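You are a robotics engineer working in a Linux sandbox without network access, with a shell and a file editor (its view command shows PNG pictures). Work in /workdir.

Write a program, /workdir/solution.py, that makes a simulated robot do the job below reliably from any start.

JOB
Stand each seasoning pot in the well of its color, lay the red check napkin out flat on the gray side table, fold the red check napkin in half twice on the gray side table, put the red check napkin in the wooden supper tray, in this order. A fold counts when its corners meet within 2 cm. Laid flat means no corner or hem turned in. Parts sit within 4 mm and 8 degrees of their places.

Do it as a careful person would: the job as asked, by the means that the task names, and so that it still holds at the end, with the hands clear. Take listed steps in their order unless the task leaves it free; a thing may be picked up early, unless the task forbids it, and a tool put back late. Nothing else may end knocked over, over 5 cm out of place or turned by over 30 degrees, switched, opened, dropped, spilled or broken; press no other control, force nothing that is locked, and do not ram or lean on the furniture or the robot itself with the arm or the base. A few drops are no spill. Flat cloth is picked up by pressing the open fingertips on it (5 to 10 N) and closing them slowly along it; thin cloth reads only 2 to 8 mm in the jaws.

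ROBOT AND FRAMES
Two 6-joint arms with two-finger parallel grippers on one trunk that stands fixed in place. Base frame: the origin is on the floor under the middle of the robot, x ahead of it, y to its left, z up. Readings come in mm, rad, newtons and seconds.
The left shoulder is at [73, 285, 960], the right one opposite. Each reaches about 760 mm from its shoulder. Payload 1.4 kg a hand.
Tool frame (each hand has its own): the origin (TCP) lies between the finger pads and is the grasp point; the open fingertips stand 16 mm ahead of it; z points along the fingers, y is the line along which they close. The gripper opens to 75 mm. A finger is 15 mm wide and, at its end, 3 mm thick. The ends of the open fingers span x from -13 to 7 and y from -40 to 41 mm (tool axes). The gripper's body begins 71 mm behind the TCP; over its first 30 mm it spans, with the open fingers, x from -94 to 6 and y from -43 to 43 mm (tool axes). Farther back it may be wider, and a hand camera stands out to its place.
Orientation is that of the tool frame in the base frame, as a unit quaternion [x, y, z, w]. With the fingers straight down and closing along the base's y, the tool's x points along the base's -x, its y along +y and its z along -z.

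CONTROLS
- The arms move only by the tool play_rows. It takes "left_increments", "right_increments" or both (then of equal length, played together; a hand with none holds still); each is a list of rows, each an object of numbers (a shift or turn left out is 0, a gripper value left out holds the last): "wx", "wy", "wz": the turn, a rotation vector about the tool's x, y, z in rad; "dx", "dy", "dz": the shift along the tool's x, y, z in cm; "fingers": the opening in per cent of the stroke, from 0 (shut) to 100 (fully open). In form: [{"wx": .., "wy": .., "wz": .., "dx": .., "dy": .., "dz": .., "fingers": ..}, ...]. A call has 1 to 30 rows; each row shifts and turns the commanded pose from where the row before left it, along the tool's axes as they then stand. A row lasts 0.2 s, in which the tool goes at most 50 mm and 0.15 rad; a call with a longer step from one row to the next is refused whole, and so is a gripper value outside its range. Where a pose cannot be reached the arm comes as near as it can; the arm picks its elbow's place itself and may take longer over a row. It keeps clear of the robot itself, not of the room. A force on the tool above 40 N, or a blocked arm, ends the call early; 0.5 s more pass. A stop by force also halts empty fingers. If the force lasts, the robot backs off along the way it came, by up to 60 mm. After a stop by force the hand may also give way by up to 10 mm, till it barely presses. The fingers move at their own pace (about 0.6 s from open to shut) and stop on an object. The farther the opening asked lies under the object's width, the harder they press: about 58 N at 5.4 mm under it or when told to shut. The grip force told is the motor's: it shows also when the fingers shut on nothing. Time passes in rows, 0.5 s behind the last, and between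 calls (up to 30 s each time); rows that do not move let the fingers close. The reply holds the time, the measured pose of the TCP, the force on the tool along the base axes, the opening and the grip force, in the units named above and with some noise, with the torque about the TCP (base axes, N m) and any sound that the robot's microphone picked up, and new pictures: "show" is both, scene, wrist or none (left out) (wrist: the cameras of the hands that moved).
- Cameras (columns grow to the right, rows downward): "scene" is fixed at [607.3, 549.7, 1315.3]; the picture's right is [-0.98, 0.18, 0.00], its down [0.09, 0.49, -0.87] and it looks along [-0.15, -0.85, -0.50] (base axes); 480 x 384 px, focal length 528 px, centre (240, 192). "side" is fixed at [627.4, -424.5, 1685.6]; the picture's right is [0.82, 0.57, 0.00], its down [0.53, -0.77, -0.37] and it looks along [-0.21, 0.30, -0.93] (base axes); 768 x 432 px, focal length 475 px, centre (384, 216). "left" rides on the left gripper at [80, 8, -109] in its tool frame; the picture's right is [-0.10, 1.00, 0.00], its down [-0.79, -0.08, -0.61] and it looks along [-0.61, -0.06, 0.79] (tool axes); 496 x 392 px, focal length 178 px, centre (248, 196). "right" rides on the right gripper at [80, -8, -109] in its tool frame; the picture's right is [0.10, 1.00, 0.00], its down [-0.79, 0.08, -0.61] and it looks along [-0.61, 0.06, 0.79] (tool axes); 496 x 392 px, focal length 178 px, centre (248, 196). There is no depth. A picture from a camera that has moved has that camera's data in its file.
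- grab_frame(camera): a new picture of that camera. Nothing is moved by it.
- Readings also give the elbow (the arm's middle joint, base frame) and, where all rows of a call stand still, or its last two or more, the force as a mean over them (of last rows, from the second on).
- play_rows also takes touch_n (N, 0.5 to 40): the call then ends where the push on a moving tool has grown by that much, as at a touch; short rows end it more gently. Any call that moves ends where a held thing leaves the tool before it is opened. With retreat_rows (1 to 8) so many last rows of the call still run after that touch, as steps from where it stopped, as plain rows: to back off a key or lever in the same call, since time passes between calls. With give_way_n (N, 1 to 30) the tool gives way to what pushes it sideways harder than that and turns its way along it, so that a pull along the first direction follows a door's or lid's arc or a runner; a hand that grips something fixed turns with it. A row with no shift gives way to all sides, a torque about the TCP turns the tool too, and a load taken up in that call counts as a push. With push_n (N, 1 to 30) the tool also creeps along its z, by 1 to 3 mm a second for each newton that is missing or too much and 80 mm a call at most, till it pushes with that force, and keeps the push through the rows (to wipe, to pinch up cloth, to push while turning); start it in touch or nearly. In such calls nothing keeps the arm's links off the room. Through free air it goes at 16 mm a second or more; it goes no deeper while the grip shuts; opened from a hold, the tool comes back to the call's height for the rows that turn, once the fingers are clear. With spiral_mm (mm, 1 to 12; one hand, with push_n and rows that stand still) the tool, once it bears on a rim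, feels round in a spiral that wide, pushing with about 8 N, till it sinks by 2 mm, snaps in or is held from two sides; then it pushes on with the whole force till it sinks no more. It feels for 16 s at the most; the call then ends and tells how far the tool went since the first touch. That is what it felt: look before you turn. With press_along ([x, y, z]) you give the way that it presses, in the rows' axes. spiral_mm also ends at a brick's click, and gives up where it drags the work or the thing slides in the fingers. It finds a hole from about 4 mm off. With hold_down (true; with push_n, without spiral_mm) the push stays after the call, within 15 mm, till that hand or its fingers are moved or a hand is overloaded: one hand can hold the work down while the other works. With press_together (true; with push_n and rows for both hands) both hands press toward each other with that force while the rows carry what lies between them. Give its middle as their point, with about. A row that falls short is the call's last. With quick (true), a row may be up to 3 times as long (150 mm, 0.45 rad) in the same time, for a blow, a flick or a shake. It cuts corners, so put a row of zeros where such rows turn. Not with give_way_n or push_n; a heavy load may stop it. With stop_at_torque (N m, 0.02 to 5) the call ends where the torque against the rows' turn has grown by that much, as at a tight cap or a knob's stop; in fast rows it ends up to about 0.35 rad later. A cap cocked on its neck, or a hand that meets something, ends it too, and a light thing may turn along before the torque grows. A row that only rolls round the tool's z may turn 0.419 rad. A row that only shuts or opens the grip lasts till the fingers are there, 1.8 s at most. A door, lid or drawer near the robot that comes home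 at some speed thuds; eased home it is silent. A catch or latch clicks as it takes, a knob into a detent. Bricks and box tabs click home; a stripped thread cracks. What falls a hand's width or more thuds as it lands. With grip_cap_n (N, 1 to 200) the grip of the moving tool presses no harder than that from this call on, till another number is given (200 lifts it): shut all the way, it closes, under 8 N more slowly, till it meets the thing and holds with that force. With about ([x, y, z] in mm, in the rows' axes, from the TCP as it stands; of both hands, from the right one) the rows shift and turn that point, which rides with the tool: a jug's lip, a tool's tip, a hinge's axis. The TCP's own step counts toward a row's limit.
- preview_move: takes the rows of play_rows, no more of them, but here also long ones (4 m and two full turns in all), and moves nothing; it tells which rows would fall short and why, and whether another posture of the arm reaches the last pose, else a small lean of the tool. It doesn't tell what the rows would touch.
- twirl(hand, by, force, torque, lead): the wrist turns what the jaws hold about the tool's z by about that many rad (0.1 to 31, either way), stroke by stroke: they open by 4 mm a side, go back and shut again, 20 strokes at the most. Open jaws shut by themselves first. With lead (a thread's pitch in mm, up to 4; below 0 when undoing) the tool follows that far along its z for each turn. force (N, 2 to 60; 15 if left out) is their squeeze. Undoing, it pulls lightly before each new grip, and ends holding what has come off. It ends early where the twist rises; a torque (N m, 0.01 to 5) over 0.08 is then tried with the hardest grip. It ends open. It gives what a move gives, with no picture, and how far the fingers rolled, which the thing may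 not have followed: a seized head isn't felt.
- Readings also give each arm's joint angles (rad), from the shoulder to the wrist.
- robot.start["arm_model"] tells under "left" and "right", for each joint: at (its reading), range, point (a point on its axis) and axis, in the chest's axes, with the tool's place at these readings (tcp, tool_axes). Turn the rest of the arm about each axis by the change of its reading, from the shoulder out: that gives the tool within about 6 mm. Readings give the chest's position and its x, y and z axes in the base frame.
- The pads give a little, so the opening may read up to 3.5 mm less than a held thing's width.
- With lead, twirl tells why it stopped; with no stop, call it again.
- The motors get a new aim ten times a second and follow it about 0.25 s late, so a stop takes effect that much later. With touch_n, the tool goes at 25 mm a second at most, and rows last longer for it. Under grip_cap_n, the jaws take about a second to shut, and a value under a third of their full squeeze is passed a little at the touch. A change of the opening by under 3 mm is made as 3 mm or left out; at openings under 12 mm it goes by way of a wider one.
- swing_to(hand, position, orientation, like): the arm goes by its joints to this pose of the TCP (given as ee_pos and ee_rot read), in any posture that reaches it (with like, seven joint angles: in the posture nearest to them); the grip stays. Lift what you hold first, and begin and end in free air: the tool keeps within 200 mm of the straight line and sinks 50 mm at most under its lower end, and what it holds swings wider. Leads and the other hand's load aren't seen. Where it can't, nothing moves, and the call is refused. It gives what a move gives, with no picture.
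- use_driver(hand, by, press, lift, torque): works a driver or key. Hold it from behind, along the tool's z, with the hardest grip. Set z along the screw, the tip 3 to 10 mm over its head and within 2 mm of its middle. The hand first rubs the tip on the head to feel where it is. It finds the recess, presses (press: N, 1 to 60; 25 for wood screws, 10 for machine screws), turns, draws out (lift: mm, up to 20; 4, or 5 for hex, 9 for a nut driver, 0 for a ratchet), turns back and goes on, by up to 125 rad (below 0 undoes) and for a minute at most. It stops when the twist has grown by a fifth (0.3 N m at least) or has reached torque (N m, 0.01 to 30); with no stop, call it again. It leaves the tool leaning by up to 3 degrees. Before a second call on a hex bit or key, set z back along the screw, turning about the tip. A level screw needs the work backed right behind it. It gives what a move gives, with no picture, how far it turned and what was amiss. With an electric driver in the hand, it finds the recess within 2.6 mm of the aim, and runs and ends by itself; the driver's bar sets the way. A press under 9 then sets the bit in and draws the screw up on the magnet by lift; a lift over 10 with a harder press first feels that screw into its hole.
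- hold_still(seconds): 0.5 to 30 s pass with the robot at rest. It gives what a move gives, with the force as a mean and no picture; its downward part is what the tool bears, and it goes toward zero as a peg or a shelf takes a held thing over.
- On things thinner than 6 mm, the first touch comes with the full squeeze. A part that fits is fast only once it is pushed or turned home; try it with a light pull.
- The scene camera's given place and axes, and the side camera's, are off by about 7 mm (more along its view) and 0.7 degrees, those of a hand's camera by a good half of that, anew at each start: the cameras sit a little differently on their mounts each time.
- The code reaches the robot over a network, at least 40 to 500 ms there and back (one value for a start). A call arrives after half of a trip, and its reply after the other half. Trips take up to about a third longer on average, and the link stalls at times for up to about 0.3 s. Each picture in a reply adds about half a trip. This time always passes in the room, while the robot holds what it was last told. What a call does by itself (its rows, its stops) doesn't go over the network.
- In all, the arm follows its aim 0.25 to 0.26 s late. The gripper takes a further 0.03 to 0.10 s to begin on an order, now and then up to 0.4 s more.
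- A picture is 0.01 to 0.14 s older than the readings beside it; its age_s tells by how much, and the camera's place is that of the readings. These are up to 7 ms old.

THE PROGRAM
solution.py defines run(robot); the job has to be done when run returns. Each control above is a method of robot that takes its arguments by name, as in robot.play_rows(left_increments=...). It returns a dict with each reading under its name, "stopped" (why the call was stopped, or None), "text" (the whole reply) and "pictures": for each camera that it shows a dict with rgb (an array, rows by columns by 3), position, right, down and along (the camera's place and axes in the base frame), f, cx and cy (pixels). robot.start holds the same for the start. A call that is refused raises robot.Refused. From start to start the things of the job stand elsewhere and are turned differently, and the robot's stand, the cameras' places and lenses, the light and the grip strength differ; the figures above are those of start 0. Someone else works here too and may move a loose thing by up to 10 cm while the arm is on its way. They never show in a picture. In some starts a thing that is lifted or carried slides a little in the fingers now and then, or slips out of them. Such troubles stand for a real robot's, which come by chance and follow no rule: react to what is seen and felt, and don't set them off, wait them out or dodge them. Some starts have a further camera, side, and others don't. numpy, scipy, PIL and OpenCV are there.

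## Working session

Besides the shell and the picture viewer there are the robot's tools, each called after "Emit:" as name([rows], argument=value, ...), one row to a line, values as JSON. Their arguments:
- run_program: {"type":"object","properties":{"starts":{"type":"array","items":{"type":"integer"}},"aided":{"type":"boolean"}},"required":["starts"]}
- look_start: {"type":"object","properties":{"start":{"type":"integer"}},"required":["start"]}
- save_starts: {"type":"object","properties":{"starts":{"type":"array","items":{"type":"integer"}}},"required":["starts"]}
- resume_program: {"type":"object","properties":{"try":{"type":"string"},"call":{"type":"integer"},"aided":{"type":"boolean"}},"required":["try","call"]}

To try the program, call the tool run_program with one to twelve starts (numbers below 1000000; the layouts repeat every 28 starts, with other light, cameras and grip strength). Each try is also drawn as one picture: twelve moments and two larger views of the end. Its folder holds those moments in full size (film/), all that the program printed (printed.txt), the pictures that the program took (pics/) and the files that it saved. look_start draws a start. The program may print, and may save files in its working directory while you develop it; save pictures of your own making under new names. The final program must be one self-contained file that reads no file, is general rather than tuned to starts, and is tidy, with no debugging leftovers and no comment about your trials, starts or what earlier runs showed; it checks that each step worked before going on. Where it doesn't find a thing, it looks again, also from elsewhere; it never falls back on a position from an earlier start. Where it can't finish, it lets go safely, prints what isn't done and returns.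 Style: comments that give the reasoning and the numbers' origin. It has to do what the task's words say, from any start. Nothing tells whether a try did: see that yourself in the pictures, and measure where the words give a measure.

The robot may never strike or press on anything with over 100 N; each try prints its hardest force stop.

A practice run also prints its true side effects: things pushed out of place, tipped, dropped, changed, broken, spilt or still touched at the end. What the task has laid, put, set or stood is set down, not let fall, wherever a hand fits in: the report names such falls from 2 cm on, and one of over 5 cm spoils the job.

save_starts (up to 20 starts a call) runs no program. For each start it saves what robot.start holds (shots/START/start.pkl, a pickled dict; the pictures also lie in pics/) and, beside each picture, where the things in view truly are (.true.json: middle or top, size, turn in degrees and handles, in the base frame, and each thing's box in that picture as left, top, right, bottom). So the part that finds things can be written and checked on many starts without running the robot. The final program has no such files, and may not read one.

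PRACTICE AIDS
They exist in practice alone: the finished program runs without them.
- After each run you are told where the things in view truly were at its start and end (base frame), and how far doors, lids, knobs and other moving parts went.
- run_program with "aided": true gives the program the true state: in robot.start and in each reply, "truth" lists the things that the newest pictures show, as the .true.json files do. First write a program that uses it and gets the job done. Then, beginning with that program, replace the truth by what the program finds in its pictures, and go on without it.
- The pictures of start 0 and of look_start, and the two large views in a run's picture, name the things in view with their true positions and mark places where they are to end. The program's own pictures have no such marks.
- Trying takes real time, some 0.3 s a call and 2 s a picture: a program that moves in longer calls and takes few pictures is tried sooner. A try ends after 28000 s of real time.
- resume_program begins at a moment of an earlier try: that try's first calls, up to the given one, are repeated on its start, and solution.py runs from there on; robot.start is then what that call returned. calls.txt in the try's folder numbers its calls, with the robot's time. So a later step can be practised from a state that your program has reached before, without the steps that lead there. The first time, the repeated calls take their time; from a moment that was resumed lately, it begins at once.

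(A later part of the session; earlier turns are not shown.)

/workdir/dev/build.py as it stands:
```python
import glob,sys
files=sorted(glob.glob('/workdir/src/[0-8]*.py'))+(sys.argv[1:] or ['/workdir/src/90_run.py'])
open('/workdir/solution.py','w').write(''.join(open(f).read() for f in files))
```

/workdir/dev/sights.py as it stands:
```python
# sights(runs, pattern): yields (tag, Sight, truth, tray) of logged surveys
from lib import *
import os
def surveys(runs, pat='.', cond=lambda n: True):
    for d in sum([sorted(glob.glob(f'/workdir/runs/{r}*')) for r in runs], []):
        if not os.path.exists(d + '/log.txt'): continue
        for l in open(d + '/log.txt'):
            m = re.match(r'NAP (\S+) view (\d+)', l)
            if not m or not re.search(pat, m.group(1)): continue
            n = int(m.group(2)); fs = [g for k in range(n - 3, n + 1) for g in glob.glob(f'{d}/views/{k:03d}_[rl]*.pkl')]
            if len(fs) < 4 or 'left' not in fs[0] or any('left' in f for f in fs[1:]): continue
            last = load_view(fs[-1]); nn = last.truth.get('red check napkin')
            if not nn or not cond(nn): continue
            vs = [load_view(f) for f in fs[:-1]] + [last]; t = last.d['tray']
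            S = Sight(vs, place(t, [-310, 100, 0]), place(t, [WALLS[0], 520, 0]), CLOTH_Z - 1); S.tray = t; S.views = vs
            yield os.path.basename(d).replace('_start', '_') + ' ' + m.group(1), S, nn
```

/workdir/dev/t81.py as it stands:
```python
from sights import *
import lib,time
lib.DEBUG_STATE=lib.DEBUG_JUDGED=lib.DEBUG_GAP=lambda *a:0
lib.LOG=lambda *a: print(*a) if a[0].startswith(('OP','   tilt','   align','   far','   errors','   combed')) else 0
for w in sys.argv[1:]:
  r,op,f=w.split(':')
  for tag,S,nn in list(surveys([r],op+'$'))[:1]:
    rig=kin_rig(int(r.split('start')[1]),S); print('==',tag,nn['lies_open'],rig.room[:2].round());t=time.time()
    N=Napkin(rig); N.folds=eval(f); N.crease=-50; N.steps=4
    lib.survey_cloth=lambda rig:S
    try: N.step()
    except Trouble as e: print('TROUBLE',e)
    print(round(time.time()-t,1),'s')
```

```bash
cd /workdir/dev; sed -i 's/N.steps=4/N.steps=2/' t81.py; sed -i 's/lib.DEBUG_STATE=lib.DEBUG_JUDGED=lib.DEBUG_GAP=lambda \*a:0/lib.DEBUG_STATE=lib.DEBUG_JUDGED=lambda *a:0;lib.DEBUG_GAP=lambda r,f,o:print("over",o) or 0/' t81.py; grep -B1 "OP tray" ../runs/124_start15[3489]/log.txt ../runs/124_start161/log.txt ../runs/125_start172/log.txt| grep -v "^--" | cut -c1-100; grep -B4 "OP tray" ../runs/124_start15[348]/log.txt ../runs/125_start172/log.txt | grep -o "start1...*NAP op[0-9]*" ; python3 t81.py 125_start170:op17:2 125_start166:op17:2 125_start170:op13:0 125_start170:op16:1 2>&1 | cut -c1-350
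```

```text
../runs/124_start153/log.txt-STATE square 32.37282811247729 [72] folds 2 area 0.26 steps 1 -104
../runs/124_start153/log.txt:OP tray -124.63963691071973 236.24024875389074 -104.28644087630371 (14,
../runs/124_start154/log.txt-STATE square 15.033296378372908 [81] folds 2 area 0.24 steps 1 -86
../runs/124_start154/log.txt:OP tray -92.60689910519461 236.7973350006461 -85.65541454894093 (12, [(
../runs/124_start158/log.txt-STATE square 23.874672772626646 [81] folds 2 area 0.26 steps 2 -99
../runs/124_start158/log.txt:OP tray -116.7782455781047 260.43148018257665 -98.8049798343674 (17, [(
../runs/124_start159/log.txt-STATE square 26.795522013948524 [86] folds 2 area 0.26 steps 1 -59
../runs/124_start159/log.txt:OP tray -46.33224337066587 258.2530539251945 -59.05762584486859 (14, [(
../runs/124_start161/log.txt-STATE square 33.13608305156178 [88] folds 2 area 0.24 steps 3 -42
../runs/124_start161/log.txt:OP tray -31.916258340043687 278.2062555515855 -41.91392592346658 (10, [
../runs/125_start172/log.txt-STATE square 22.627416997969522 [88] folds 2 area 0.25 steps 2 -48
../runs/125_start172/log.txt:OP tray -32.24193589505371 263.96812059999115 -48.43783047009536 (14, [
start153/log.txt-NAP op21
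start154/log.txt-NAP op15
start158/log.txt-NAP op25
start172/log.txt-NAP op22
== 125_170 op17 0.26 [ 532. -381.]
OP tray -59.53206575798944 247.12795527696719 -66.18549588509421 (8, array([ 27., -69., 772.]), [(24, 12, 0), (24, 17, 12), (45, 37, 25), (20, 32, 25), (0, 32, 25), (0, 32, 25), (0, 32, 25), (0, 32, 25), (-5, 19, 4), (-5, 19, 4)])
0.3 s
== 125_166 op17 0.26 [ 533. -485.]
OP tray -102.77576671924768 262.55285219511325 -87.96102374488002 (14, array([ 25., -69., 772.]), [(2, 12, 0), (2, 17, 12), (40, 21, 11), (15, 21, 11), (0, 32, 25), (0, 32, 25), (0, 37, 25), (-7, 28, 12), (-7, 27, 5), (-7, 27, 5)])
0.3 s
== 125_170 op13 0.49 [ 532. -381.]
over 4.300000000000011
OP turn 89
1.0 s
== 125_170 op16 0.26 [ 532. -381.]
over 1.8000000000000114
OP spin 132.9441732674229 (-50, 3, 0) 0.51565392326865
0.6 s
```

```bash
cd /workdir; cp -r src dev/src_backup_128; python3 dev/build.py dev/devtools.py dev/cloth3.py dev/e61.py; python3 -m pyflakes solution.py 2>/dev/null | head; python3 -c "import solution"
```

```text
Traceback (most recent call last):
  File "<string>", line 1, in <module>
    import solution
  File "/workdir/solution.py", line 2539, in <module>
    START = int(re.search(r'start(\d+)', os.getcwd()).group(1))
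                ^^^^^^^^^^^^^^^^^^^^^^^^^^^^^^^^^^^^^^^^^^^
AttributeError: 'NoneType' object has no attribute 'group'
```

Emit:
run_program(starts=[176,177,178,179,180,181,182,183,184,185,186,187], aided=true)

```text
start 176: the program ran to its end; ended at 1746 s after 885 calls; force stops 0; side effects: check napkin is still touched; picture: runs/128_start176/film.png
truly, at the start (base frame, mm): white seasoning pot middle [368.0, -444.0, 768.0], turned 72.0 degrees; black seasoning pot middle [411.0, -136.0, 768.0], turned 63.0 degrees; red seasoning pot middle [388.0, -383.0, 768.0], turned -131.0 degrees; green seasoning pot middle [390.0, -257.0, 768.0], turned 27.0 degrees; red check napkin middle [611.0, -31.0, 765.0], its own corners [[561.0, -13.0, 741.0], [585.0, -108.0, 741.0], [646.0, -93.0, 741.0], [623.0, 86.0, 741.0]], 20% lying open; gray side table top [535.0, 65.0, 740.0], turned -90.0 degrees; wooden supper tray top [607.0, -380.0, 745.0], turned -90.0 degrees; piston ring middle [470.0, 170.0, 744.0], turned -90.0 degrees; wooden supper tray middle [580.0, -380.0, 752.0], turned -90.0 degrees; roll of ground lamb middle [560.0, 167.0, 777.0], turned -90.0 degrees; hand wheel middle [397.0, 285.0, 747.0], turned -90.0 degrees; piston middle [475.0, 255.0, 757.0], turned -90.0 degrees; small ceramic coaster middle [560.0, 167.0, 743.0], turned 0.0 degrees; stuffer barrel middle [560.0, 249.0, 782.0], turned -90.0 degrees
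truly, at the end (base frame, mm): white seasoning pot middle [469.0, -299.0, 774.0], turned 117.0 degrees; black seasoning pot middle [468.0, -353.0, 774.0], turned 63.0 degrees; red seasoning pot middle [468.0, -406.0, 774.0], turned -70.0 degrees; green seasoning pot middle [470.0, -460.0, 774.0], turned 27.0 degrees; red check napkin middle [452.0, -19.0, 744.0], its own corners [[509.0, 52.0, 741.0], [524.0, 49.0, 747.0], [517.0, 53.0, 762.0], [504.0, 52.0, 741.0]], 25% lying open; gray side table top [535.0, 65.0, 740.0], turned -90.0 degrees; wooden supper tray top [607.0, -380.0, 745.0], turned -90.0 degrees; roll of ground lamb middle [560.0, 167.0, 777.0], turned -90.0 degrees; small ceramic coaster middle [560.0, 167.0, 743.0], turned 0.0 degrees; piston ring middle [470.0, 170.0, 744.0], turned -90.0 degrees; stuffer barrel middle [560.0, 249.0, 782.0], turned -90.0 degrees; piston middle [475.0, 255.0, 757.0], turned -90.0 degrees; hand wheel middle [397.0, 285.0, 747.0], turned -90.0 degrees; wooden supper tray middle [580.0, -380.0, 752.0], turned -90.0 degrees; stuffer base middle [523.0, 385.0, 820.0], turned -90.0 degrees; stuffing nozzle middle [400.0, 382.0, 750.0], turned 0.0 degrees
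0.2 0.3 0.44 0.76 0.91 0.96 fl272 fl278 G1:19/3 st19 0.49 0.91 0.95 fl283 fl285 G1:17/4 st17 st16 st15 G2:24/20 0.27 (the left hand has no way to [6) END the napkin is not laid flat

start 177: the program ran to its end; ended at 1893 s after 1143 calls; force stops 0; side effects: none; picture: runs/128_start177/film.png
truly, at the start (base frame, mm): white seasoning pot middle [346.0, -505.0, 768.0], turned 146.0 degrees; black seasoning pot middle [380.0, -275.0, 768.0], turned -149.0 degrees; red seasoning pot middle [338.0, -586.0, 768.0], turned 33.0 degrees; green seasoning pot middle [322.0, -404.0, 768.0], turned 15.0 degrees; red check napkin middle [538.0, -178.0, 759.0], its own corners [[482.0, -189.0, 741.0], [546.0, -257.0, 742.0], [597.0, -215.0, 755.0], [525.0, -35.0, 741.0]], 24% lying open; gray side table top [485.0, -35.0, 740.0], turned -90.0 degrees; wooden supper tray top [557.0, -480.0, 745.0], turned -90.0 degrees; wooden supper tray middle [530.0, -480.0, 752.0], turned -90.0 degrees; piston ring middle [420.0, 70.0, 744.0], turned -90.0 degrees; roll of ground lamb middle [510.0, 67.0, 777.0], turned -90.0 degrees; hand wheel middle [347.0, 185.0, 747.0], turned -90.0 degrees; piston middle [425.0, 155.0, 757.0], turned -90.0 degrees; small ceramic coaster middle [510.0, 67.0, 743.0], turned 0.0 degrees; stuffer barrel middle [510.0, 149.0, 782.0], turned -90.0 degrees; stuffing nozzle middle [350.0, 282.0, 750.0], turned 0.0 degrees
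truly, at the end (base frame, mm): white seasoning pot middle [418.0, -399.0, 774.0], turned 161.0 degrees; black seasoning pot middle [420.0, -452.0, 774.0], turned -150.0 degrees; red seasoning pot middle [418.0, -507.0, 774.0], turned 95.0 degrees; green seasoning pot middle [420.0, -560.0, 774.0], turned 14.0 degrees; red check napkin middle [436.0, -166.0, 742.0], its own corners [[563.0, -11.0, 743.0], [557.0, -282.0, 773.0], [298.0, -323.0, 741.0], [300.0, -30.0, 757.0]], 96% lying open; gray side table top [485.0, -35.0, 740.0], turned -90.0 degrees; wooden supper tray top [557.0, -480.0, 745.0], turned -90.0 degrees; roll of ground lamb middle [506.0, 79.0, 777.0], turned -91.0 degrees; small ceramic coaster middle [510.0, 67.0, 743.0], turned 0.0 degrees; stuffer barrel middle [510.0, 149.0, 782.0], turned -90.0 degrees; wooden supper tray middle [530.0, -480.0, 752.0], turned -90.0 degrees; stuffer base middle [473.0, 285.0, 820.0], turned -90.0 degrees; stuffing nozzle middle [350.0, 282.0, 750.0], turned 0.0 degrees; leaflet middle [629.0, 285.0, 887.0], turned -90.0 degrees; spindle middle [355.0, 390.0, 784.0], turned 0.0 degrees; spindle holder middle [355.0, 390.0, 755.0], turned -90.0 degrees
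0.24 0.27 0.62 0.69 0.55 0.41 0.79 0.84 0.97 fl282 (the left hand has no way to [4) 0.39 0.77 0.9 0.86 0.9 0.89 0.91 0.92 0.92 0.94 0.93 fl264 fl250 END the napkin is not laid flat

start 178: the program ran to its end; ended at 1689 s after 997 calls; force stops 0; side effects: none; picture: runs/128_start178/film.png
truly, at the start (base frame, mm): white seasoning pot middle [329.0, -483.0, 768.0], turned -54.0 degrees; black seasoning pot middle [328.0, -318.0, 768.0], turned -29.0 degrees; red seasoning pot middle [320.0, -549.0, 768.0], turned 21.0 degrees; green seasoning pot middle [392.0, -276.0, 768.0], turned -112.0 degrees; red check napkin middle [516.0, -100.0, 756.0], its own corners [[459.0, -115.0, 741.0], [514.0, -184.0, 741.0], [575.0, -143.0, 741.0], [492.0, 26.0, 741.0]], 24% lying open; gray side table top [485.0, 15.0, 740.0], turned -90.0 degrees; wooden supper tray top [557.0, -430.0, 745.0], turned -90.0 degrees; piston ring middle [420.0, 120.0, 744.0], turned -90.0 degrees; roll of ground lamb middle [510.0, 117.0, 777.0], turned -90.0 degrees; hand wheel middle [347.0, 235.0, 747.0], turned -90.0 degrees; piston middle [425.0, 205.0, 757.0], turned -90.0 degrees; small ceramic coaster middle [510.0, 117.0, 743.0], turned 0.0 degrees; stuffer barrel middle [510.0, 199.0, 782.0], turned -90.0 degrees; wooden supper tray middle [530.0, -430.0, 752.0], turned -90.0 degrees; stuffing nozzle middle [350.0, 332.0, 750.0], turned 0.0 degrees; stuffer base middle [473.0, 335.0, 820.0], turned -90.0 degrees
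truly, at the end (base frame, mm): white seasoning pot middle [420.0, -350.0, 774.0], turned -54.0 degrees; black seasoning pot middle [420.0, -403.0, 774.0], turned -28.0 degrees; red seasoning pot middle [419.0, -456.0, 774.0], turned 50.0 degrees; green seasoning pot middle [420.0, -511.0, 774.0], turned -113.0 degrees; red check napkin middle [433.0, -118.0, 742.0], its own corners [[574.0, -269.0, 741.0], [569.0, 6.0, 741.0], [294.0, 36.0, 743.0], [287.0, -259.0, 744.0]], 97% lying open; gray side table top [485.0, 15.0, 740.0], turned -90.0 degrees; wooden supper tray top [557.0, -430.0, 745.0], turned -90.0 degrees; roll of ground lamb middle [510.0, 117.0, 777.0], turned -90.0 degrees; small ceramic coaster middle [510.0, 117.0, 743.0], turned 0.0 degrees; piston ring middle [420.0, 120.0, 744.0], turned -90.0 degrees; stuffer barrel middle [510.0, 199.0, 782.0], turned -90.0 degrees; wooden supper tray middle [530.0, -430.0, 752.0], turned -90.0 degrees; piston middle [425.0, 205.0, 757.0], turned -90.0 degrees; hand wheel middle [347.0, 235.0, 747.0], turned -90.0 degrees; leaflet middle [629.0, 335.0, 887.0], turned -90.0 degrees; stuffer base middle [473.0, 335.0, 820.0], turned -90.0 degrees
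0.24 0.37 0.34 0.51 0.79 fl283 fl279 G1:17/2 st17 st16 st18 0.28 0.56 0.92 0.96 0.96 0.97 0.95 0.99 0.97 0.98 END the napkin is not laid flat

start 179: the program ran to its end; ended at 1219 s after 617 calls; force stops 0; side effects: none; picture: runs/128_start179/film.png
truly, at the start (base frame, mm): white seasoning pot middle [345.0, -416.0, 768.0], turned 70.0 degrees; black seasoning pot middle [341.0, -324.0, 768.0], turned -121.0 degrees; red seasoning pot middle [311.0, -495.0, 768.0], turned 68.0 degrees; green seasoning pot middle [407.0, -169.0, 768.0], turned 29.0 degrees; red check napkin middle [509.0, -111.0, 755.0], its own corners [[462.0, -123.0, 755.0], [521.0, -186.0, 742.0], [574.0, -138.0, 745.0], [516.0, 27.0, 742.0]], 23% lying open; gray side table top [485.0, 65.0, 740.0], turned -90.0 degrees; wooden supper tray top [557.0, -380.0, 745.0], turned -90.0 degrees; piston ring middle [420.0, 170.0, 744.0], turned -90.0 degrees; roll of ground lamb middle [510.0, 167.0, 777.0], turned -90.0 degrees; wooden supper tray middle [530.0, -380.0, 752.0], turned -90.0 degrees; small ceramic coaster middle [510.0, 167.0, 743.0], turned 0.0 degrees; piston middle [425.0, 255.0, 757.0], turned -90.0 degrees; hand wheel middle [347.0, 285.0, 747.0], turned -90.0 degrees; stuffer barrel middle [510.0, 249.0, 782.0], turned -90.0 degrees
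truly, at the end (base frame, mm): white seasoning pot middle [420.0, -299.0, 774.0], turned 85.0 degrees; black seasoning pot middle [419.0, -353.0, 774.0], turned -121.0 degrees; red seasoning pot middle [419.0, -406.0, 774.0], turned 98.0 degrees; green seasoning pot middle [419.0, -461.0, 774.0], turned 29.0 degrees; red check napkin middle [543.0, -368.0, 749.0], its own corners [[467.0, -312.0, 750.0], [476.0, -294.0, 747.0], [477.0, -294.0, 748.0], [475.0, -297.0, 750.0]], 26% lying open; gray side table top [485.0, 65.0, 740.0], turned -90.0 degrees; wooden supper tray top [557.0, -380.0, 745.0], turned -90.0 degrees; hand wheel middle [347.0, 285.0, 747.0], turned -90.0 degrees; stuffing nozzle middle [350.0, 382.0, 750.0], turned 0.0 degrees; piston middle [425.0, 255.0, 757.0], turned -90.0 degrees; piston ring middle [420.0, 170.0, 744.0], turned -90.0 degrees; stuffer base middle [473.0, 385.0, 820.0], turned -90.0 degrees; stuffer barrel middle [510.0, 249.0, 782.0], turned -90.0 degrees; wooden supper tray middle [530.0, -380.0, 752.0], turned -90.0 degrees; roll of ground lamb middle [510.0, 167.0, 777.0], turned -90.0 degrees; small ceramic coaster middle [510.0, 167.0, 743.0], turned 0.0 degrees
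0.23 0.26 0.39 0.87 0.95 fl284 fl285 G1:6/2 st6 st6 st6 G2:12/8 sq12 sq10 BAY[1, 4, 4, 17, 20, 21] 2 True DONE

start 180: the program ran to its end; ended at 1018 s after 603 calls; force stops 0; side effects: none; picture: runs/128_start180/film.png
truly, at the start (base frame, mm): white seasoning pot middle [349.0, -391.0, 768.0], turned -94.0 degrees; black seasoning pot middle [328.0, -209.0, 768.0], turned -130.0 degrees; red seasoning pot middle [304.0, -453.0, 768.0], turned -83.0 degrees; green seasoning pot middle [472.0, -209.0, 768.0], turned 67.0 degrees; red check napkin middle [472.0, -63.0, 762.0], its own corners [[417.0, -82.0, 745.0], [471.0, -143.0, 741.0], [514.0, -113.0, 741.0], [456.0, 76.0, 753.0]], 21% lying open; gray side table top [485.0, 65.0, 740.0], turned -90.0 degrees; wooden supper tray top [557.0, -380.0, 745.0], turned -90.0 degrees; piston ring middle [420.0, 170.0, 744.0], turned -90.0 degrees; roll of ground lamb middle [510.0, 167.0, 777.0], turned -90.0 degrees; hand wheel middle [347.0, 285.0, 747.0], turned -90.0 degrees; piston middle [425.0, 255.0, 757.0], turned -90.0 degrees; wooden supper tray middle [530.0, -380.0, 752.0], turned -90.0 degrees; small ceramic coaster middle [510.0, 167.0, 743.0], turned 0.0 degrees; stuffer barrel middle [510.0, 249.0, 782.0], turned -90.0 degrees; stuffing nozzle middle [350.0, 382.0, 750.0], turned 0.0 degrees
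truly, at the end (base frame, mm): white seasoning pot middle [420.0, -299.0, 774.0], turned -94.0 degrees; black seasoning pot middle [325.0, -255.0, 757.0], turned 170.0 degrees; red seasoning pot middle [420.0, -407.0, 774.0], turned -97.0 degrees; green seasoning pot middle [418.0, -460.0, 774.0], turned 65.0 degrees; red check napkin middle [561.0, -391.0, 750.0], its own corners [[513.0, -305.0, 748.0], [505.0, -307.0, 748.0], [504.0, -308.0, 747.0], [510.0, -322.0, 754.0]], 26% lying open; gray side table top [485.0, 65.0, 740.0], turned -90.0 degrees; wooden supper tray top [557.0, -380.0, 745.0], turned -90.0 degrees; hand wheel middle [347.0, 285.0, 747.0], turned -90.0 degrees; stuffing nozzle middle [350.0, 382.0, 750.0], turned 0.0 degrees; spindle middle [355.0, 490.0, 784.0], turned 0.0 degrees; spindle holder middle [355.0, 490.0, 755.0], turned -90.0 degrees; piston middle [425.0, 255.0, 757.0], turned -90.0 degrees; piston ring middle [420.0, 170.0, 744.0], turned -90.0 degrees; stuffer base middle [473.0, 385.0, 820.0], turned -90.0 degrees; brass nut middle [333.0, 557.0, 747.0], turned 0.0 degrees; stuffer barrel middle [510.0, 249.0, 782.0], turned -90.0 degrees
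POTS not seated: the black pot
0.21 0.3 0.92 fl276 G1:13/6 st13 st13 st16 G2:13/9 sq13 sq15 BAY[2, 8, 10, 17, 17, 18] 2 True DONE

start 181: the program ran to its end; ended at 1528 s after 925 calls; force stops 0; side effects: none; picture: runs/128_start181/film.png
truly, at the start (base frame, mm): white seasoning pot middle [324.0, -368.0, 768.0], turned 4.0 degrees; black seasoning pot middle [458.0, -225.0, 768.0], turned -170.0 degrees; red seasoning pot middle [325.0, -437.0, 768.0], turned -176.0 degrees; green seasoning pot middle [319.0, -216.0, 768.0], turned 70.0 degrees; red check napkin middle [542.0, -19.0, 756.0], its own corners [[503.0, -31.0, 749.0], [553.0, -100.0, 741.0], [594.0, -53.0, 742.0], [500.0, 99.0, 741.0]], 23% lying open; gray side table top [485.0, 65.0, 740.0], turned -90.0 degrees; wooden supper tray top [557.0, -380.0, 745.0], turned -90.0 degrees; piston ring middle [420.0, 170.0, 744.0], turned -90.0 degrees; roll of ground lamb middle [510.0, 167.0, 777.0], turned -90.0 degrees; hand wheel middle [347.0, 285.0, 747.0], turned -90.0 degrees; piston middle [425.0, 255.0, 757.0], turned -90.0 degrees; small ceramic coaster middle [510.0, 167.0, 743.0], turned 0.0 degrees; wooden supper tray middle [530.0, -380.0, 752.0], turned -90.0 degrees; stuffer barrel middle [510.0, 249.0, 782.0], turned -90.0 degrees; stuffing nozzle middle [350.0, 382.0, 750.0], turned 0.0 degrees; stuffer base middle [473.0, 385.0, 820.0], turned -90.0 degrees
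truly, at the end (base frame, mm): white seasoning pot middle [419.0, -299.0, 774.0], turned 4.0 degrees; black seasoning pot middle [420.0, -353.0, 774.0], turned -171.0 degrees; red seasoning pot middle [418.0, -407.0, 774.0], turned -83.0 degrees; green seasoning pot middle [420.0, -461.0, 774.0], turned 70.0 degrees; red check napkin middle [435.0, -71.0, 742.0], its own corners [[578.0, -216.0, 744.0], [565.0, 47.0, 741.0], [288.0, 81.0, 741.0], [294.0, -213.0, 750.0]], 96% lying open; gray side table top [485.0, 65.0, 740.0], turned -90.0 degrees; wooden supper tray top [557.0, -380.0, 745.0], turned -90.0 degrees; roll of ground lamb middle [510.0, 167.0, 777.0], turned -90.0 degrees; small ceramic coaster middle [510.0, 167.0, 743.0], turned 0.0 degrees; wooden supper tray middle [530.0, -380.0, 752.0], turned -90.0 degrees; piston ring middle [420.0, 170.0, 744.0], turned -90.0 degrees; stuffer barrel middle [510.0, 249.0, 782.0], turned -90.0 degrees; piston middle [425.0, 255.0, 757.0], turned -90.0 degrees; hand wheel middle [347.0, 285.0, 747.0], turned -90.0 degrees; leaflet middle [629.0, 385.0, 887.0], turned -90.0 degrees; stuffer base middle [473.0, 385.0, 820.0], turned -90.0 degrees
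0.23 0.27 0.27 0.19 0.21 0.17 0.49 0.31 0.8 0.85 0.76 0.71 0.73 0.8 0.94 0.97 0.98 0.99 END the napkin is not laid flat

start 182: the program ran to its end; ended at 2058 s after 1223 calls; force stops 0; side effects: none; picture: runs/128_start182/film.png
truly, at the start (base frame, mm): white seasoning pot middle [334.0, -475.0, 768.0], turned -69.0 degrees; black seasoning pot middle [338.0, -347.0, 768.0], turned -173.0 degrees; red seasoning pot middle [334.0, -549.0, 768.0], turned 158.0 degrees; green seasoning pot middle [379.0, -143.0, 768.0], turned 14.0 degrees; red check napkin middle [581.0, -80.0, 759.0], its own corners [[501.0, -68.0, 741.0], [528.0, -169.0, 741.0], [662.0, -115.0, 741.0], [571.0, 34.0, 765.0]], 28% lying open; gray side table top [485.0, 15.0, 740.0], turned -90.0 degrees; wooden supper tray top [557.0, -430.0, 745.0], turned -90.0 degrees; piston ring middle [420.0, 120.0, 744.0], turned -90.0 degrees; roll of ground lamb middle [510.0, 117.0, 777.0], turned -90.0 degrees; hand wheel middle [347.0, 235.0, 747.0], turned -90.0 degrees; piston middle [425.0, 205.0, 757.0], turned -90.0 degrees; small ceramic coaster middle [510.0, 117.0, 743.0], turned 0.0 degrees; wooden supper tray middle [530.0, -430.0, 752.0], turned -90.0 degrees; stuffer barrel middle [510.0, 199.0, 782.0], turned -90.0 degrees; stuffing nozzle middle [350.0, 332.0, 750.0], turned 0.0 degrees; stuffer base middle [473.0, 335.0, 820.0], turned -90.0 degrees
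truly, at the end (base frame, mm): white seasoning pot middle [418.0, -348.0, 774.0], turned -80.0 degrees; black seasoning pot middle [420.0, -403.0, 774.0], turned -173.0 degrees; red seasoning pot middle [418.0, -457.0, 774.0], turned -128.0 degrees; green seasoning pot middle [419.0, -511.0, 774.0], turned 12.0 degrees; red check napkin middle [442.0, -118.0, 741.0], its own corners [[299.0, -265.0, 746.0], [545.0, -220.0, 745.0], [591.0, 24.0, 741.0], [297.0, 26.0, 741.0]], 96% lying open; gray side table top [485.0, 15.0, 740.0], turned -90.0 degrees; wooden supper tray top [557.0, -430.0, 745.0], turned -90.0 degrees; roll of ground lamb middle [510.0, 117.0, 777.0], turned -90.0 degrees; piston ring middle [420.0, 120.0, 744.0], turned -90.0 degrees; small ceramic coaster middle [510.0, 117.0, 743.0], turned 0.0 degrees; stuffer barrel middle [510.0, 199.0, 782.0], turned -90.0 degrees; wooden supper tray middle [530.0, -430.0, 752.0], turned -90.0 degrees; piston middle [425.0, 205.0, 757.0], turned -90.0 degrees; hand wheel middle [347.0, 235.0, 747.0], turned -90.0 degrees; stuffer base middle [473.0, 335.0, 820.0], turned -90.0 degrees; stuffing nozzle middle [350.0, 332.0, 750.0], turned 0.0 degrees
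0.28 0.45 0.94 0.95 0.98 1.0 0.98 0.97 0.99 0.98 1.0 0.97 0.96 0.96 0.97 0.98 0.98 0.97 0.97 0.96 0.98 0.97 0.96 0.96 0.96 0.99 0.99 0.96 END the napkin is not laid flat

start 183: the program ran to its end; ended at 1685 s after 1047 calls; force stops 0; side effects: none; picture: runs/128_start183/film.png
truly, at the start (base frame, mm): white seasoning pot middle [343.0, -460.0, 768.0], turned -176.0 degrees; black seasoning pot middle [310.0, -336.0, 768.0], turned -3.0 degrees; red seasoning pot middle [344.0, -266.0, 768.0], turned 137.0 degrees; green seasoning pot middle [346.0, -399.0, 768.0], turned -94.0 degrees; red check napkin middle [526.0, -92.0, 758.0], its own corners [[478.0, -123.0, 742.0], [544.0, -177.0, 741.0], [585.0, -135.0, 741.0], [518.0, 40.0, 741.0]], 23% lying open; gray side table top [485.0, 15.0, 740.0], turned -90.0 degrees; wooden supper tray top [557.0, -430.0, 745.0], turned -90.0 degrees; wooden supper tray middle [530.0, -430.0, 752.0], turned -90.0 degrees; piston ring middle [420.0, 120.0, 744.0], turned -90.0 degrees; roll of ground lamb middle [510.0, 117.0, 777.0], turned -90.0 degrees; hand wheel middle [347.0, 235.0, 747.0], turned -90.0 degrees; piston middle [425.0, 205.0, 757.0], turned -90.0 degrees; small ceramic coaster middle [510.0, 117.0, 743.0], turned 0.0 degrees; stuffer barrel middle [510.0, 199.0, 782.0], turned -90.0 degrees; stuffing nozzle middle [350.0, 332.0, 750.0], turned 0.0 degrees
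truly, at the end (base frame, mm): white seasoning pot middle [419.0, -350.0, 774.0], turned -132.0 degrees; black seasoning pot middle [420.0, -403.0, 774.0], turned -33.0 degrees; red seasoning pot middle [419.0, -456.0, 774.0], turned 136.0 degrees; green seasoning pot middle [418.0, -511.0, 774.0], turned -78.0 degrees; red check napkin middle [435.0, -120.0, 745.0], its own corners [[585.0, -226.0, 741.0], [314.0, -256.0, 741.0], [274.0, -84.0, 746.0], [493.0, -98.0, 741.0]], 66% lying open; gray side table top [485.0, 15.0, 740.0], turned -90.0 degrees; wooden supper tray top [557.0, -430.0, 745.0], turned -90.0 degrees; roll of ground lamb middle [510.0, 117.0, 777.0], turned -90.0 degrees; small ceramic coaster middle [510.0, 117.0, 743.0], turned 0.0 degrees; piston ring middle [420.0, 120.0, 744.0], turned -90.0 degrees; wooden supper tray middle [530.0, -430.0, 752.0], turned -90.0 degrees; stuffer barrel middle [510.0, 199.0, 782.0], turned -90.0 degrees; piston middle [425.0, 205.0, 757.0], turned -90.0 degrees; hand wheel middle [347.0, 235.0, 747.0], turned -90.0 degrees; leaflet middle [629.0, 335.0, 887.0], turned -90.0 degrees; stuffer base middle [473.0, 335.0, 820.0], turned -90.0 degrees
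0.23 0.27 0.26 0.34 0.84 0.85 0.86 0.86 0.85 0.85 0.87 0.88 0.88 0.85 0.88 0.87 0.88 0.87 0.87 0.88 0.88 0.84 END the napkin is not laid flat

start 184: the program ran to its end; ended at 1618 s after 884 calls; force stops 0; side effects: none; picture: runs/128_start184/film.png
truly, at the start (base frame, mm): white seasoning pot middle [383.0, -109.0, 768.0], turned -37.0 degrees; black seasoning pot middle [422.0, -188.0, 768.0], turned -86.0 degrees; red seasoning pot middle [392.0, -364.0, 768.0], turned 177.0 degrees; green seasoning pot middle [448.0, -104.0, 768.0], turned 101.0 degrees; red check napkin middle [566.0, -22.0, 763.0], its own corners [[518.0, -10.0, 741.0], [530.0, -112.0, 741.0], [640.0, -59.0, 743.0], [567.0, 106.0, 741.0]], 24% lying open; gray side table top [535.0, 65.0, 740.0], turned -90.0 degrees; wooden supper tray top [607.0, -380.0, 745.0], turned -90.0 degrees; piston ring middle [470.0, 170.0, 744.0], turned -90.0 degrees; hand wheel middle [397.0, 285.0, 747.0], turned -90.0 degrees; piston middle [475.0, 255.0, 757.0], turned -90.0 degrees; roll of ground lamb middle [560.0, 167.0, 777.0], turned -90.0 degrees; small ceramic coaster middle [560.0, 167.0, 743.0], turned 0.0 degrees; wooden supper tray middle [580.0, -380.0, 752.0], turned -90.0 degrees; stuffer barrel middle [560.0, 249.0, 782.0], turned -90.0 degrees; stuffing nozzle middle [400.0, 382.0, 750.0], turned 0.0 degrees
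truly, at the end (base frame, mm): white seasoning pot middle [469.0, -308.0, 774.0], turned 8.0 degrees; black seasoning pot middle [468.0, -363.0, 774.0], turned -86.0 degrees; red seasoning pot middle [467.0, -418.0, 774.0], turned 87.0 degrees; green seasoning pot middle [467.0, -470.0, 774.0], turned 100.0 degrees; red check napkin middle [493.0, -57.0, 743.0], its own corners [[628.0, 19.0, 753.0], [365.0, 38.0, 767.0], [357.0, -202.0, 741.0], [644.0, -170.0, 750.0]], 82% lying open; gray side table top [535.0, 65.0, 740.0], turned -90.0 degrees; wooden supper tray top [606.0, -392.0, 745.0], turned -90.0 degrees; roll of ground lamb middle [560.0, 167.0, 777.0], turned -90.0 degrees; small ceramic coaster middle [560.0, 167.0, 743.0], turned 0.0 degrees; piston ring middle [470.0, 170.0, 744.0], turned -90.0 degrees; stuffer barrel middle [560.0, 249.0, 782.0], turned -90.0 degrees; wooden supper tray middle [579.0, -392.0, 752.0], turned -90.0 degrees; piston middle [475.0, 255.0, 757.0], turned -90.0 degrees; hand wheel middle [397.0, 285.0, 747.0], turned -90.0 degrees; leaflet middle [679.0, 385.0, 887.0], turned -90.0 degrees; stuffer base middle [523.0, 385.0, 820.0], turned -90.0 degrees
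0.24 0.32 0.64 0.94 fl282 G1:8/8 st8 st7 st10 G2:14/19 0.26 (the left hand has no way to [6) 0.27 0.65 0.46 0.8 0.84 0.84 0.87 0.86 END the napkin is not laid flat

start 185: the program ran to its end; ended at 1216 s after 733 calls; force stops 0; side effects: none; picture: runs/128_start185/film.png
truly, at the start (base frame, mm): white seasoning pot middle [335.0, -164.0, 768.0], turned 78.0 degrees; black seasoning pot middle [528.0, -96.0, 768.0], turned 51.0 degrees; red seasoning pot middle [334.0, -434.0, 768.0], turned -141.0 degrees; green seasoning pot middle [418.0, -123.0, 768.0], turned 46.0 degrees; red check napkin middle [478.0, -26.0, 761.0], its own corners [[426.0, -61.0, 744.0], [496.0, -100.0, 741.0], [535.0, -21.0, 771.0], [420.0, 79.0, 741.0]], 18% lying open; gray side table top [485.0, 115.0, 740.0], turned -90.0 degrees; wooden supper tray top [557.0, -330.0, 745.0], turned -90.0 degrees; piston ring middle [420.0, 220.0, 744.0], turned -90.0 degrees; roll of ground lamb middle [510.0, 217.0, 777.0], turned -90.0 degrees; wooden supper tray middle [530.0, -330.0, 752.0], turned -90.0 degrees; small ceramic coaster middle [510.0, 217.0, 743.0], turned 0.0 degrees; hand wheel middle [347.0, 335.0, 747.0], turned -90.0 degrees; piston middle [425.0, 305.0, 757.0], turned -90.0 degrees; stuffer barrel middle [510.0, 299.0, 782.0], turned -90.0 degrees
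truly, at the end (base frame, mm): white seasoning pot middle [418.0, -249.0, 774.0], turned 79.0 degrees; black seasoning pot middle [418.0, -303.0, 774.0], turned 66.0 degrees; red seasoning pot middle [419.0, -356.0, 774.0], turned -111.0 degrees; green seasoning pot middle [419.0, -411.0, 774.0], turned 46.0 degrees; red check napkin middle [547.0, -322.0, 749.0], its own corners [[481.0, -247.0, 747.0], [484.0, -248.0, 747.0], [480.0, -279.0, 766.0], [482.0, -248.0, 757.0]], 25% lying open; gray side table top [485.0, 115.0, 740.0], turned -90.0 degrees; wooden supper tray top [557.0, -330.0, 745.0], turned -90.0 degrees; hand wheel middle [347.0, 335.0, 747.0], turned -90.0 degrees; stuffing nozzle middle [350.0, 432.0, 750.0], turned 0.0 degrees; piston middle [425.0, 305.0, 757.0], turned -90.0 degrees; piston ring middle [420.0, 220.0, 744.0], turned -90.0 degrees; spindle middle [355.0, 540.0, 784.0], turned 0.0 degrees; spindle holder middle [355.0, 540.0, 755.0], turned -90.0 degrees; stuffer barrel middle [510.0, 299.0, 782.0], turned -90.0 degrees; stuffer base middle [473.0, 435.0, 820.0], turned -90.0 degrees; roll of ground lamb middle [510.0, 217.0, 777.0], turned -90.0 degrees
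0.18 0.36 0.5 0.93 0.95 fl285 fl288 G1:17/1 st17 st16 st10 st11 st9 st9 st9 G2:34/13 sq34 sq29 BAY[3, 10, 10, 32, 37, 37] 2 True DONE

start 186: the program ran to its end; ended at 2072 s after 1101 calls; force stops 0; side effects: none; picture: runs/128_start186/film.png
truly, at the start (base frame, mm): white seasoning pot middle [348.0, -507.0, 768.0], turned -96.0 degrees; black seasoning pot middle [358.0, -254.0, 768.0], turned -35.0 degrees; red seasoning pot middle [342.0, -582.0, 768.0], turned -14.0 degrees; green seasoning pot middle [327.0, -426.0, 768.0], turned -168.0 degrees; red check napkin middle [509.0, -211.0, 761.0], its own corners [[448.0, -223.0, 748.0], [510.0, -294.0, 741.0], [561.0, -254.0, 777.0], [471.0, -83.0, 741.0]], 18% lying open; gray side table top [485.0, -35.0, 740.0], turned -90.0 degrees; wooden supper tray top [557.0, -480.0, 745.0], turned -90.0 degrees; piston ring middle [420.0, 70.0, 744.0], turned -90.0 degrees; wooden supper tray middle [530.0, -480.0, 752.0], turned -90.0 degrees; roll of ground lamb middle [510.0, 67.0, 777.0], turned -90.0 degrees; hand wheel middle [347.0, 185.0, 747.0], turned -90.0 degrees; piston middle [425.0, 155.0, 757.0], turned -90.0 degrees; small ceramic coaster middle [510.0, 67.0, 743.0], turned 0.0 degrees; stuffer barrel middle [510.0, 149.0, 782.0], turned -90.0 degrees; stuffing nozzle middle [350.0, 282.0, 750.0], turned 0.0 degrees; stuffer base middle [473.0, 285.0, 820.0], turned -90.0 degrees
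truly, at the end (base frame, mm): white seasoning pot middle [420.0, -399.0, 774.0], turned -81.0 degrees; black seasoning pot middle [418.0, -452.0, 774.0], turned -34.0 degrees; red seasoning pot middle [418.0, -506.0, 774.0], turned 1.0 degrees; green seasoning pot middle [420.0, -561.0, 774.0], turned -169.0 degrees; red check napkin middle [418.0, -159.0, 747.0], its own corners [[329.0, -289.0, 741.0], [530.0, -304.0, 741.0], [523.0, -6.0, 741.0], [370.0, -29.0, 743.0]], 62% lying open; gray side table top [485.0, -35.0, 740.0], turned -90.0 degrees; wooden supper tray top [557.0, -480.0, 745.0], turned -90.0 degrees; piston ring middle [420.0, 70.0, 744.0], turned -90.0 degrees; roll of ground lamb middle [505.0, 80.0, 777.0], turned -90.0 degrees; small ceramic coaster middle [510.0, 67.0, 743.0], turned 0.0 degrees; piston middle [425.0, 155.0, 757.0], turned -90.0 degrees; hand wheel middle [347.0, 185.0, 747.0], turned -90.0 degrees; wooden supper tray middle [530.0, -480.0, 752.0], turned -90.0 degrees; stuffer barrel middle [510.0, 149.0, 782.0], turned -90.0 degrees; stuffing nozzle middle [350.0, 282.0, 750.0], turned 0.0 degrees; stuffer base middle [473.0, 285.0, 820.0], turned -90.0 degrees
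0.18 0.25 0.48 0.76 0.83 fl283 fl282 G1:24/1 st24 st23 st24 st27 st27 st28 st28 st29 0.53 0.53 0.93 0.95 fl282 fl281 0.46 END the napkin is not laid flat

start 187: the program ran to its end; ended at 1524 s after 830 calls; force stops 0; side effects: none; picture: runs/128_start187/film.png
truly, at the start (base frame, mm): white seasoning pot middle [330.0, -445.0, 768.0], turned -16.0 degrees; black seasoning pot middle [366.0, -147.0, 768.0], turned 43.0 degrees; red seasoning pot middle [310.0, -524.0, 768.0], turned -38.0 degrees; green seasoning pot middle [407.0, -272.0, 768.0], turned 20.0 degrees; red check napkin middle [503.0, -137.0, 760.0], its own corners [[454.0, -158.0, 741.0], [520.0, -212.0, 741.0], [573.0, -158.0, 756.0], [486.0, -7.0, 741.0]], 20% lying open; gray side table top [485.0, 15.0, 740.0], turned -90.0 degrees; wooden supper tray top [557.0, -430.0, 745.0], turned -90.0 degrees; piston ring middle [420.0, 120.0, 744.0], turned -90.0 degrees; wooden supper tray middle [530.0, -430.0, 752.0], turned -90.0 degrees; roll of ground lamb middle [510.0, 117.0, 777.0], turned -90.0 degrees; hand wheel middle [347.0, 235.0, 747.0], turned -90.0 degrees; piston middle [425.0, 205.0, 757.0], turned -90.0 degrees; small ceramic coaster middle [510.0, 117.0, 743.0], turned 0.0 degrees; stuffer barrel middle [510.0, 199.0, 782.0], turned -90.0 degrees; stuffing nozzle middle [350.0, 332.0, 750.0], turned 0.0 degrees
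truly, at the end (base frame, mm): white seasoning pot middle [419.0, -349.0, 774.0], turned 29.0 degrees; black seasoning pot middle [420.0, -402.0, 774.0], turned 43.0 degrees; red seasoning pot middle [419.0, -456.0, 774.0], turned -23.0 degrees; green seasoning pot middle [419.0, -510.0, 774.0], turned 20.0 degrees; red check napkin middle [507.0, -148.0, 747.0], its own corners [[421.0, -107.0, 743.0], [578.0, -314.0, 745.0], [581.0, -40.0, 741.0], [507.0, -94.0, 744.0]], 49% lying open; gray side table top [485.0, 15.0, 740.0], turned -90.0 degrees; wooden supper tray top [557.0, -430.0, 745.0], turned -90.0 degrees; roll of ground lamb middle [510.0, 117.0, 777.0], turned -90.0 degrees; small ceramic coaster middle [510.0, 117.0, 743.0], turned 0.0 degrees; wooden supper tray middle [530.0, -430.0, 752.0], turned -90.0 degrees; piston ring middle [420.0, 120.0, 744.0], turned -90.0 degrees; stuffer barrel middle [510.0, 199.0, 782.0], turned -90.0 degrees; piston middle [425.0, 205.0, 757.0], turned -90.0 degrees; hand wheel middle [347.0, 235.0, 747.0], turned -90.0 degrees; leaflet middle [629.0, 335.0, 887.0], turned -90.0 degrees; stuffer base middle [473.0, 335.0, 820.0], turned -90.0 degrees
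0.2 0.29 0.27 0.27 0.38 0.7 0.85 0.87 0.89 0.92 fl279 fl284 0.47 0.47 0.45 END the napkin is not laid flat
```

```bash
cd /workdir; for s in 176 177 178 179 180 184 185 186 187; do echo == $s; grep -E "^   (down|combed w|pressed w|patted)|^GAP|TROUBLE|overrun" runs/128_start$s/log.txt | sed -e 's/tips.*\[\[/[[/' | cut -c1-170; done
```

```text
== 176
   down w 1.9 1.5 [[-104, 161, 22], [-109, 438, 19], [-80, 460, 1], [-87, 172, 14]]
   combed w 13.9 13.6 [[-83, 165, 5], [-86, 442, 2], [-80, 460, 1], [-83, 168, 4]]
GAP 1 19 3
   down w 1.9 1.5 [[-89, 164, 20], [-108, 433, 21], [-80, 460, 1], [-82, 171, 11]]
   combed w 13.9 13.6 [[-76, 163, 3], [-77, 443, 1], [-80, 460, 1], [-78, 169, 4]]
   pressed w 0.0 0.0 [[-75, 162, 2], [-69, 444, 1], [-79, 461, 0], [-77, 168, 0]]
   patted w 0.0 0.0 [[-76, 162, 1], [-74, 444, 1], [-79, 460, 1], [-77, 168, 1]]
GAP 1 17 4
   down w 2.6 2.2 [[-90, 424, 1], [-111, 418, 33], [-118, 418, 14], [-94, 424, 1]]
   combed w 13.6 14.3 [[-88, 424, 1], [-75, 424, 6], [-74, 426, 16], [-93, 423, 1]]
   pressed w 0.0 0.0 [[-87, 424, 1], [-72, 424, 5], [-75, 425, 17], [-91, 423, 0]]
   patted w 0.0 0.0 [[-88, 424, 1], [-74, 424, 6], [-73, 426, 16], [-92, 423, 1]]
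GAP 2 24 20
TROUBLE the left hand has no way to [602.  26. 764.]
== 177
   down w 1.5 1.7 [[-123, 449, 28], [-91, 170, 38], [-75, 162, 5], [-87, 451, 1]]
   combed w 13.7 13.7 [[-75, 425, 39], [-72, 157, 5], [-74, 162, 3], [-86, 450, 1]]
   pressed w 1.1 0.0 [[-94, 425, 14], [-70, 161, 3], [-74, 162, 2], [-80, 451, 1]]
   patted w 1.1 0.0 [[-92, 428, 27], [-70, 161, 5], [-74, 162, 3], [-79, 451, 1]]
TROUBLE the left hand has no way to [436. -27. 805.]
   overrun -4.068363741757452
== 178
   down w 1.7 1.7 [[-111, 445, 29], [-106, 155, 28], [-82, 164, 6], [-79, 447, 1]]
   combed w 13.7 13.9 [[-71, 444, 3], [-91, 162, 22], [-83, 165, 11], [-79, 447, 1]]
   pressed w 0.0 0.0 [[-61, 441, 1], [-81, 158, 10], [-80, 162, 0], [-79, 448, 0]]
   patted w 0.0 0.0 [[-63, 442, 1], [-86, 161, 17], [-81, 163, 3], [-79, 447, 1]]
GAP 1 17 2
   down w 2.1 2.7 [[-115, 395, 32], [-108, 387, 18], [-101, 394, 4], [-194, 285, 7]]
   combed w 14.1 13.7 [[-85, 391, 40], [-105, 392, 13], [-101, 394, 4], [-164, 266, 4]]
   pressed w 1.3 2.1 [[-101, 395, 15], [-103, 391, 12], [-100, 393, 4], [-191, 281, 5]]
   patted w 0.0 2.1 [[-110, 398, 23], [-105, 388, 15], [-101, 391, 3], [-178, 271, 4]]
== 179
   down w 1.6 1.6 [[-76, 464, 1], [-75, 174, 10], [-92, 168, 20], [-109, 447, 31]]
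   combed w 13.5 13.5 [[-76, 463, 1], [-74, 173, 9], [-75, 172, 14], [-80, 456, 2]]
   pressed w 0.0 0.0 [[-74, 464, 1], [-70, 172, 0], [-74, 170, 1], [-78, 460, 3]]
   patted w 0.0 0.0 [[-75, 464, 1], [-70, 172, 4], [-73, 170, 5], [-79, 459, 2]]
GAP 1 6 2
   down w 2.1 2.1 [[-96, 431, 42], [-81, 441, 2], [-79, 439, 3], [-96, 427, 39]]
   combed w 14.3 14.0 [[-73, 445, 6], [-80, 441, 2], [-79, 439, 3], [-68, 440, 3]]
   pressed w 0.0 0.0 [[-72, 446, 2], [-79, 442, 0], [-78, 440, 1], [-67, 441, 1]]
   patted w 0.0 0.0 [[-72, 446, 4], [-79, 442, 2], [-78, 440, 2], [-67, 441, 2]]
GAP 2 12 8
== 180
   down w 1.5 1.5 [[-99, 432, 35], [-106, 170, 26], [-85, 170, 11], [-65, 445, 1]]
   combed w 13.4 13.6 [[-75, 444, 14], [-81, 169, 4], [-81, 170, 2], [-65, 447, 1]]
   pressed w 0.0 0.0 [[-72, 445, 3], [-81, 167, 2], [-81, 169, 0], [-63, 450, 1]]
   patted w 0.0 0.0 [[-74, 445, 9], [-81, 168, 4], [-81, 169, 3], [-64, 449, 1]]
GAP 1 13 6
   down w 2.0 2.4 [[-103, 399, 37], [-79, 413, 6], [-80, 413, 4], [-106, 407, 38]]
   combed w 13.9 14.3 [[-75, 408, 2], [-79, 414, 2], [-79, 414, 1], [-82, 417, 10]]
   pressed w 0.0 0.0 [[-74, 409, 2], [-78, 414, 1], [-79, 414, 0], [-80, 419, 3]]
   patted w 0.0 0.0 [[-74, 409, 2], [-78, 414, 2], [-78, 414, 1], [-80, 418, 9]]
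GAP 2 13 9
== 184
   down w 1.6 1.8 [[-117, 478, 33], [-96, 193, 24], [-75, 201, 1], [-86, 483, 4]]
   combed w 13.5 13.8 [[-89, 483, 11], [-74, 197, 7], [-75, 200, 1], [-86, 484, 4]]
GAP 1 8 8
   down w 2.1 2.1 [[-102, 436, 36], [-83, 429, 5], [-86, 428, 1], [-105, 438, 35]]
   combed w 14.0 14.0 [[-81, 438, 2], [-82, 430, 2], [-86, 428, 1], [-85, 441, 7]]
GAP 2 14 19
TROUBLE the left hand has no way to [603.  26. 764.]
== 185
   down w 1.8 1.8 [[-91, 171, 22], [-76, 175, 1], [-71, 464, 1], [-108, 424, 20]]
   combed w 13.9 13.6 [[-72, 170, 1], [-76, 175, 1], [-71, 464, 1], [-65, 446, 1]]
   pressed w 0.0 0.0 [[-71, 170, 2], [-75, 175, 0], [-71, 465, 0], [-58, 450, 1]]
   patted w 0.0 0.0 [[-71, 169, 1], [-76, 174, 1], [-71, 464, 1], [-60, 451, 1]]
GAP 1 17 1
   overrun 3.802741303665684
   overrun 2.423057469188251
   down w 2.4 2.2 [[-79, 417, 1], [-82, 413, 1], [-116, 404, 5], [-105, 413, 35]]
   combed w 14.3 14.3 [[-79, 418, 1], [-82, 413, 1], [-111, 410, 10], [-79, 417, 14]]
GAP 2 34 13
== 186
   down w 1.7 2.0 [[-93, 180, 37], [-83, 176, 1], [-84, 460, 1], [-114, 438, 35]]
   combed w 13.9 13.9 [[-81, 163, 4], [-83, 174, 1], [-84, 460, 1], [-66, 446, 5]]
   pressed w 0.0 0.0 [[-80, 162, 2], [-82, 173, 0], [-84, 460, 0], [-65, 446, 2]]
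   patted w 0.0 0.0 [[-81, 162, 3], [-83, 173, 1], [-84, 460, 1], [-65, 446, 4]]
GAP 1 24 1
   down w 1.7 1.7 [[-94, 183, 36], [-74, 180, 1], [-89, 469, 1], [-116, 437, 36]]
   combed w 13.6 13.9 [[-108, 193, 51], [-74, 179, 1], [-90, 469, 1], [-145, 448, 20]]
   pressed w 0.0 0.0 [[-111, 192, 51], [-74, 177, 0], [-89, 469, 0], [-144, 454, 7]]
   patted w 0.0 0.0 [[-111, 192, 51], [-74, 177, 1], [-89, 469, 1], [-146, 452, 12]]
== 187
   down w 1.7 1.7 [[-72, 181, 5], [-89, 169, 17], [-107, 447, 35], [-80, 461, 1]]
   combed w 13.9 13.9 [[-72, 180, 4], [-74, 171, 3], [-76, 456, 8], [-80, 462, 1]]
   pressed w 0.0 0.0 [[-71, 179, 0], [-72, 171, 2], [-74, 457, 1], [-79, 462, 0]]
   patted w 0.0 0.0 [[-71, 179, 2], [-72, 171, 2], [-75, 456, 7], [-80, 462, 1]]
```

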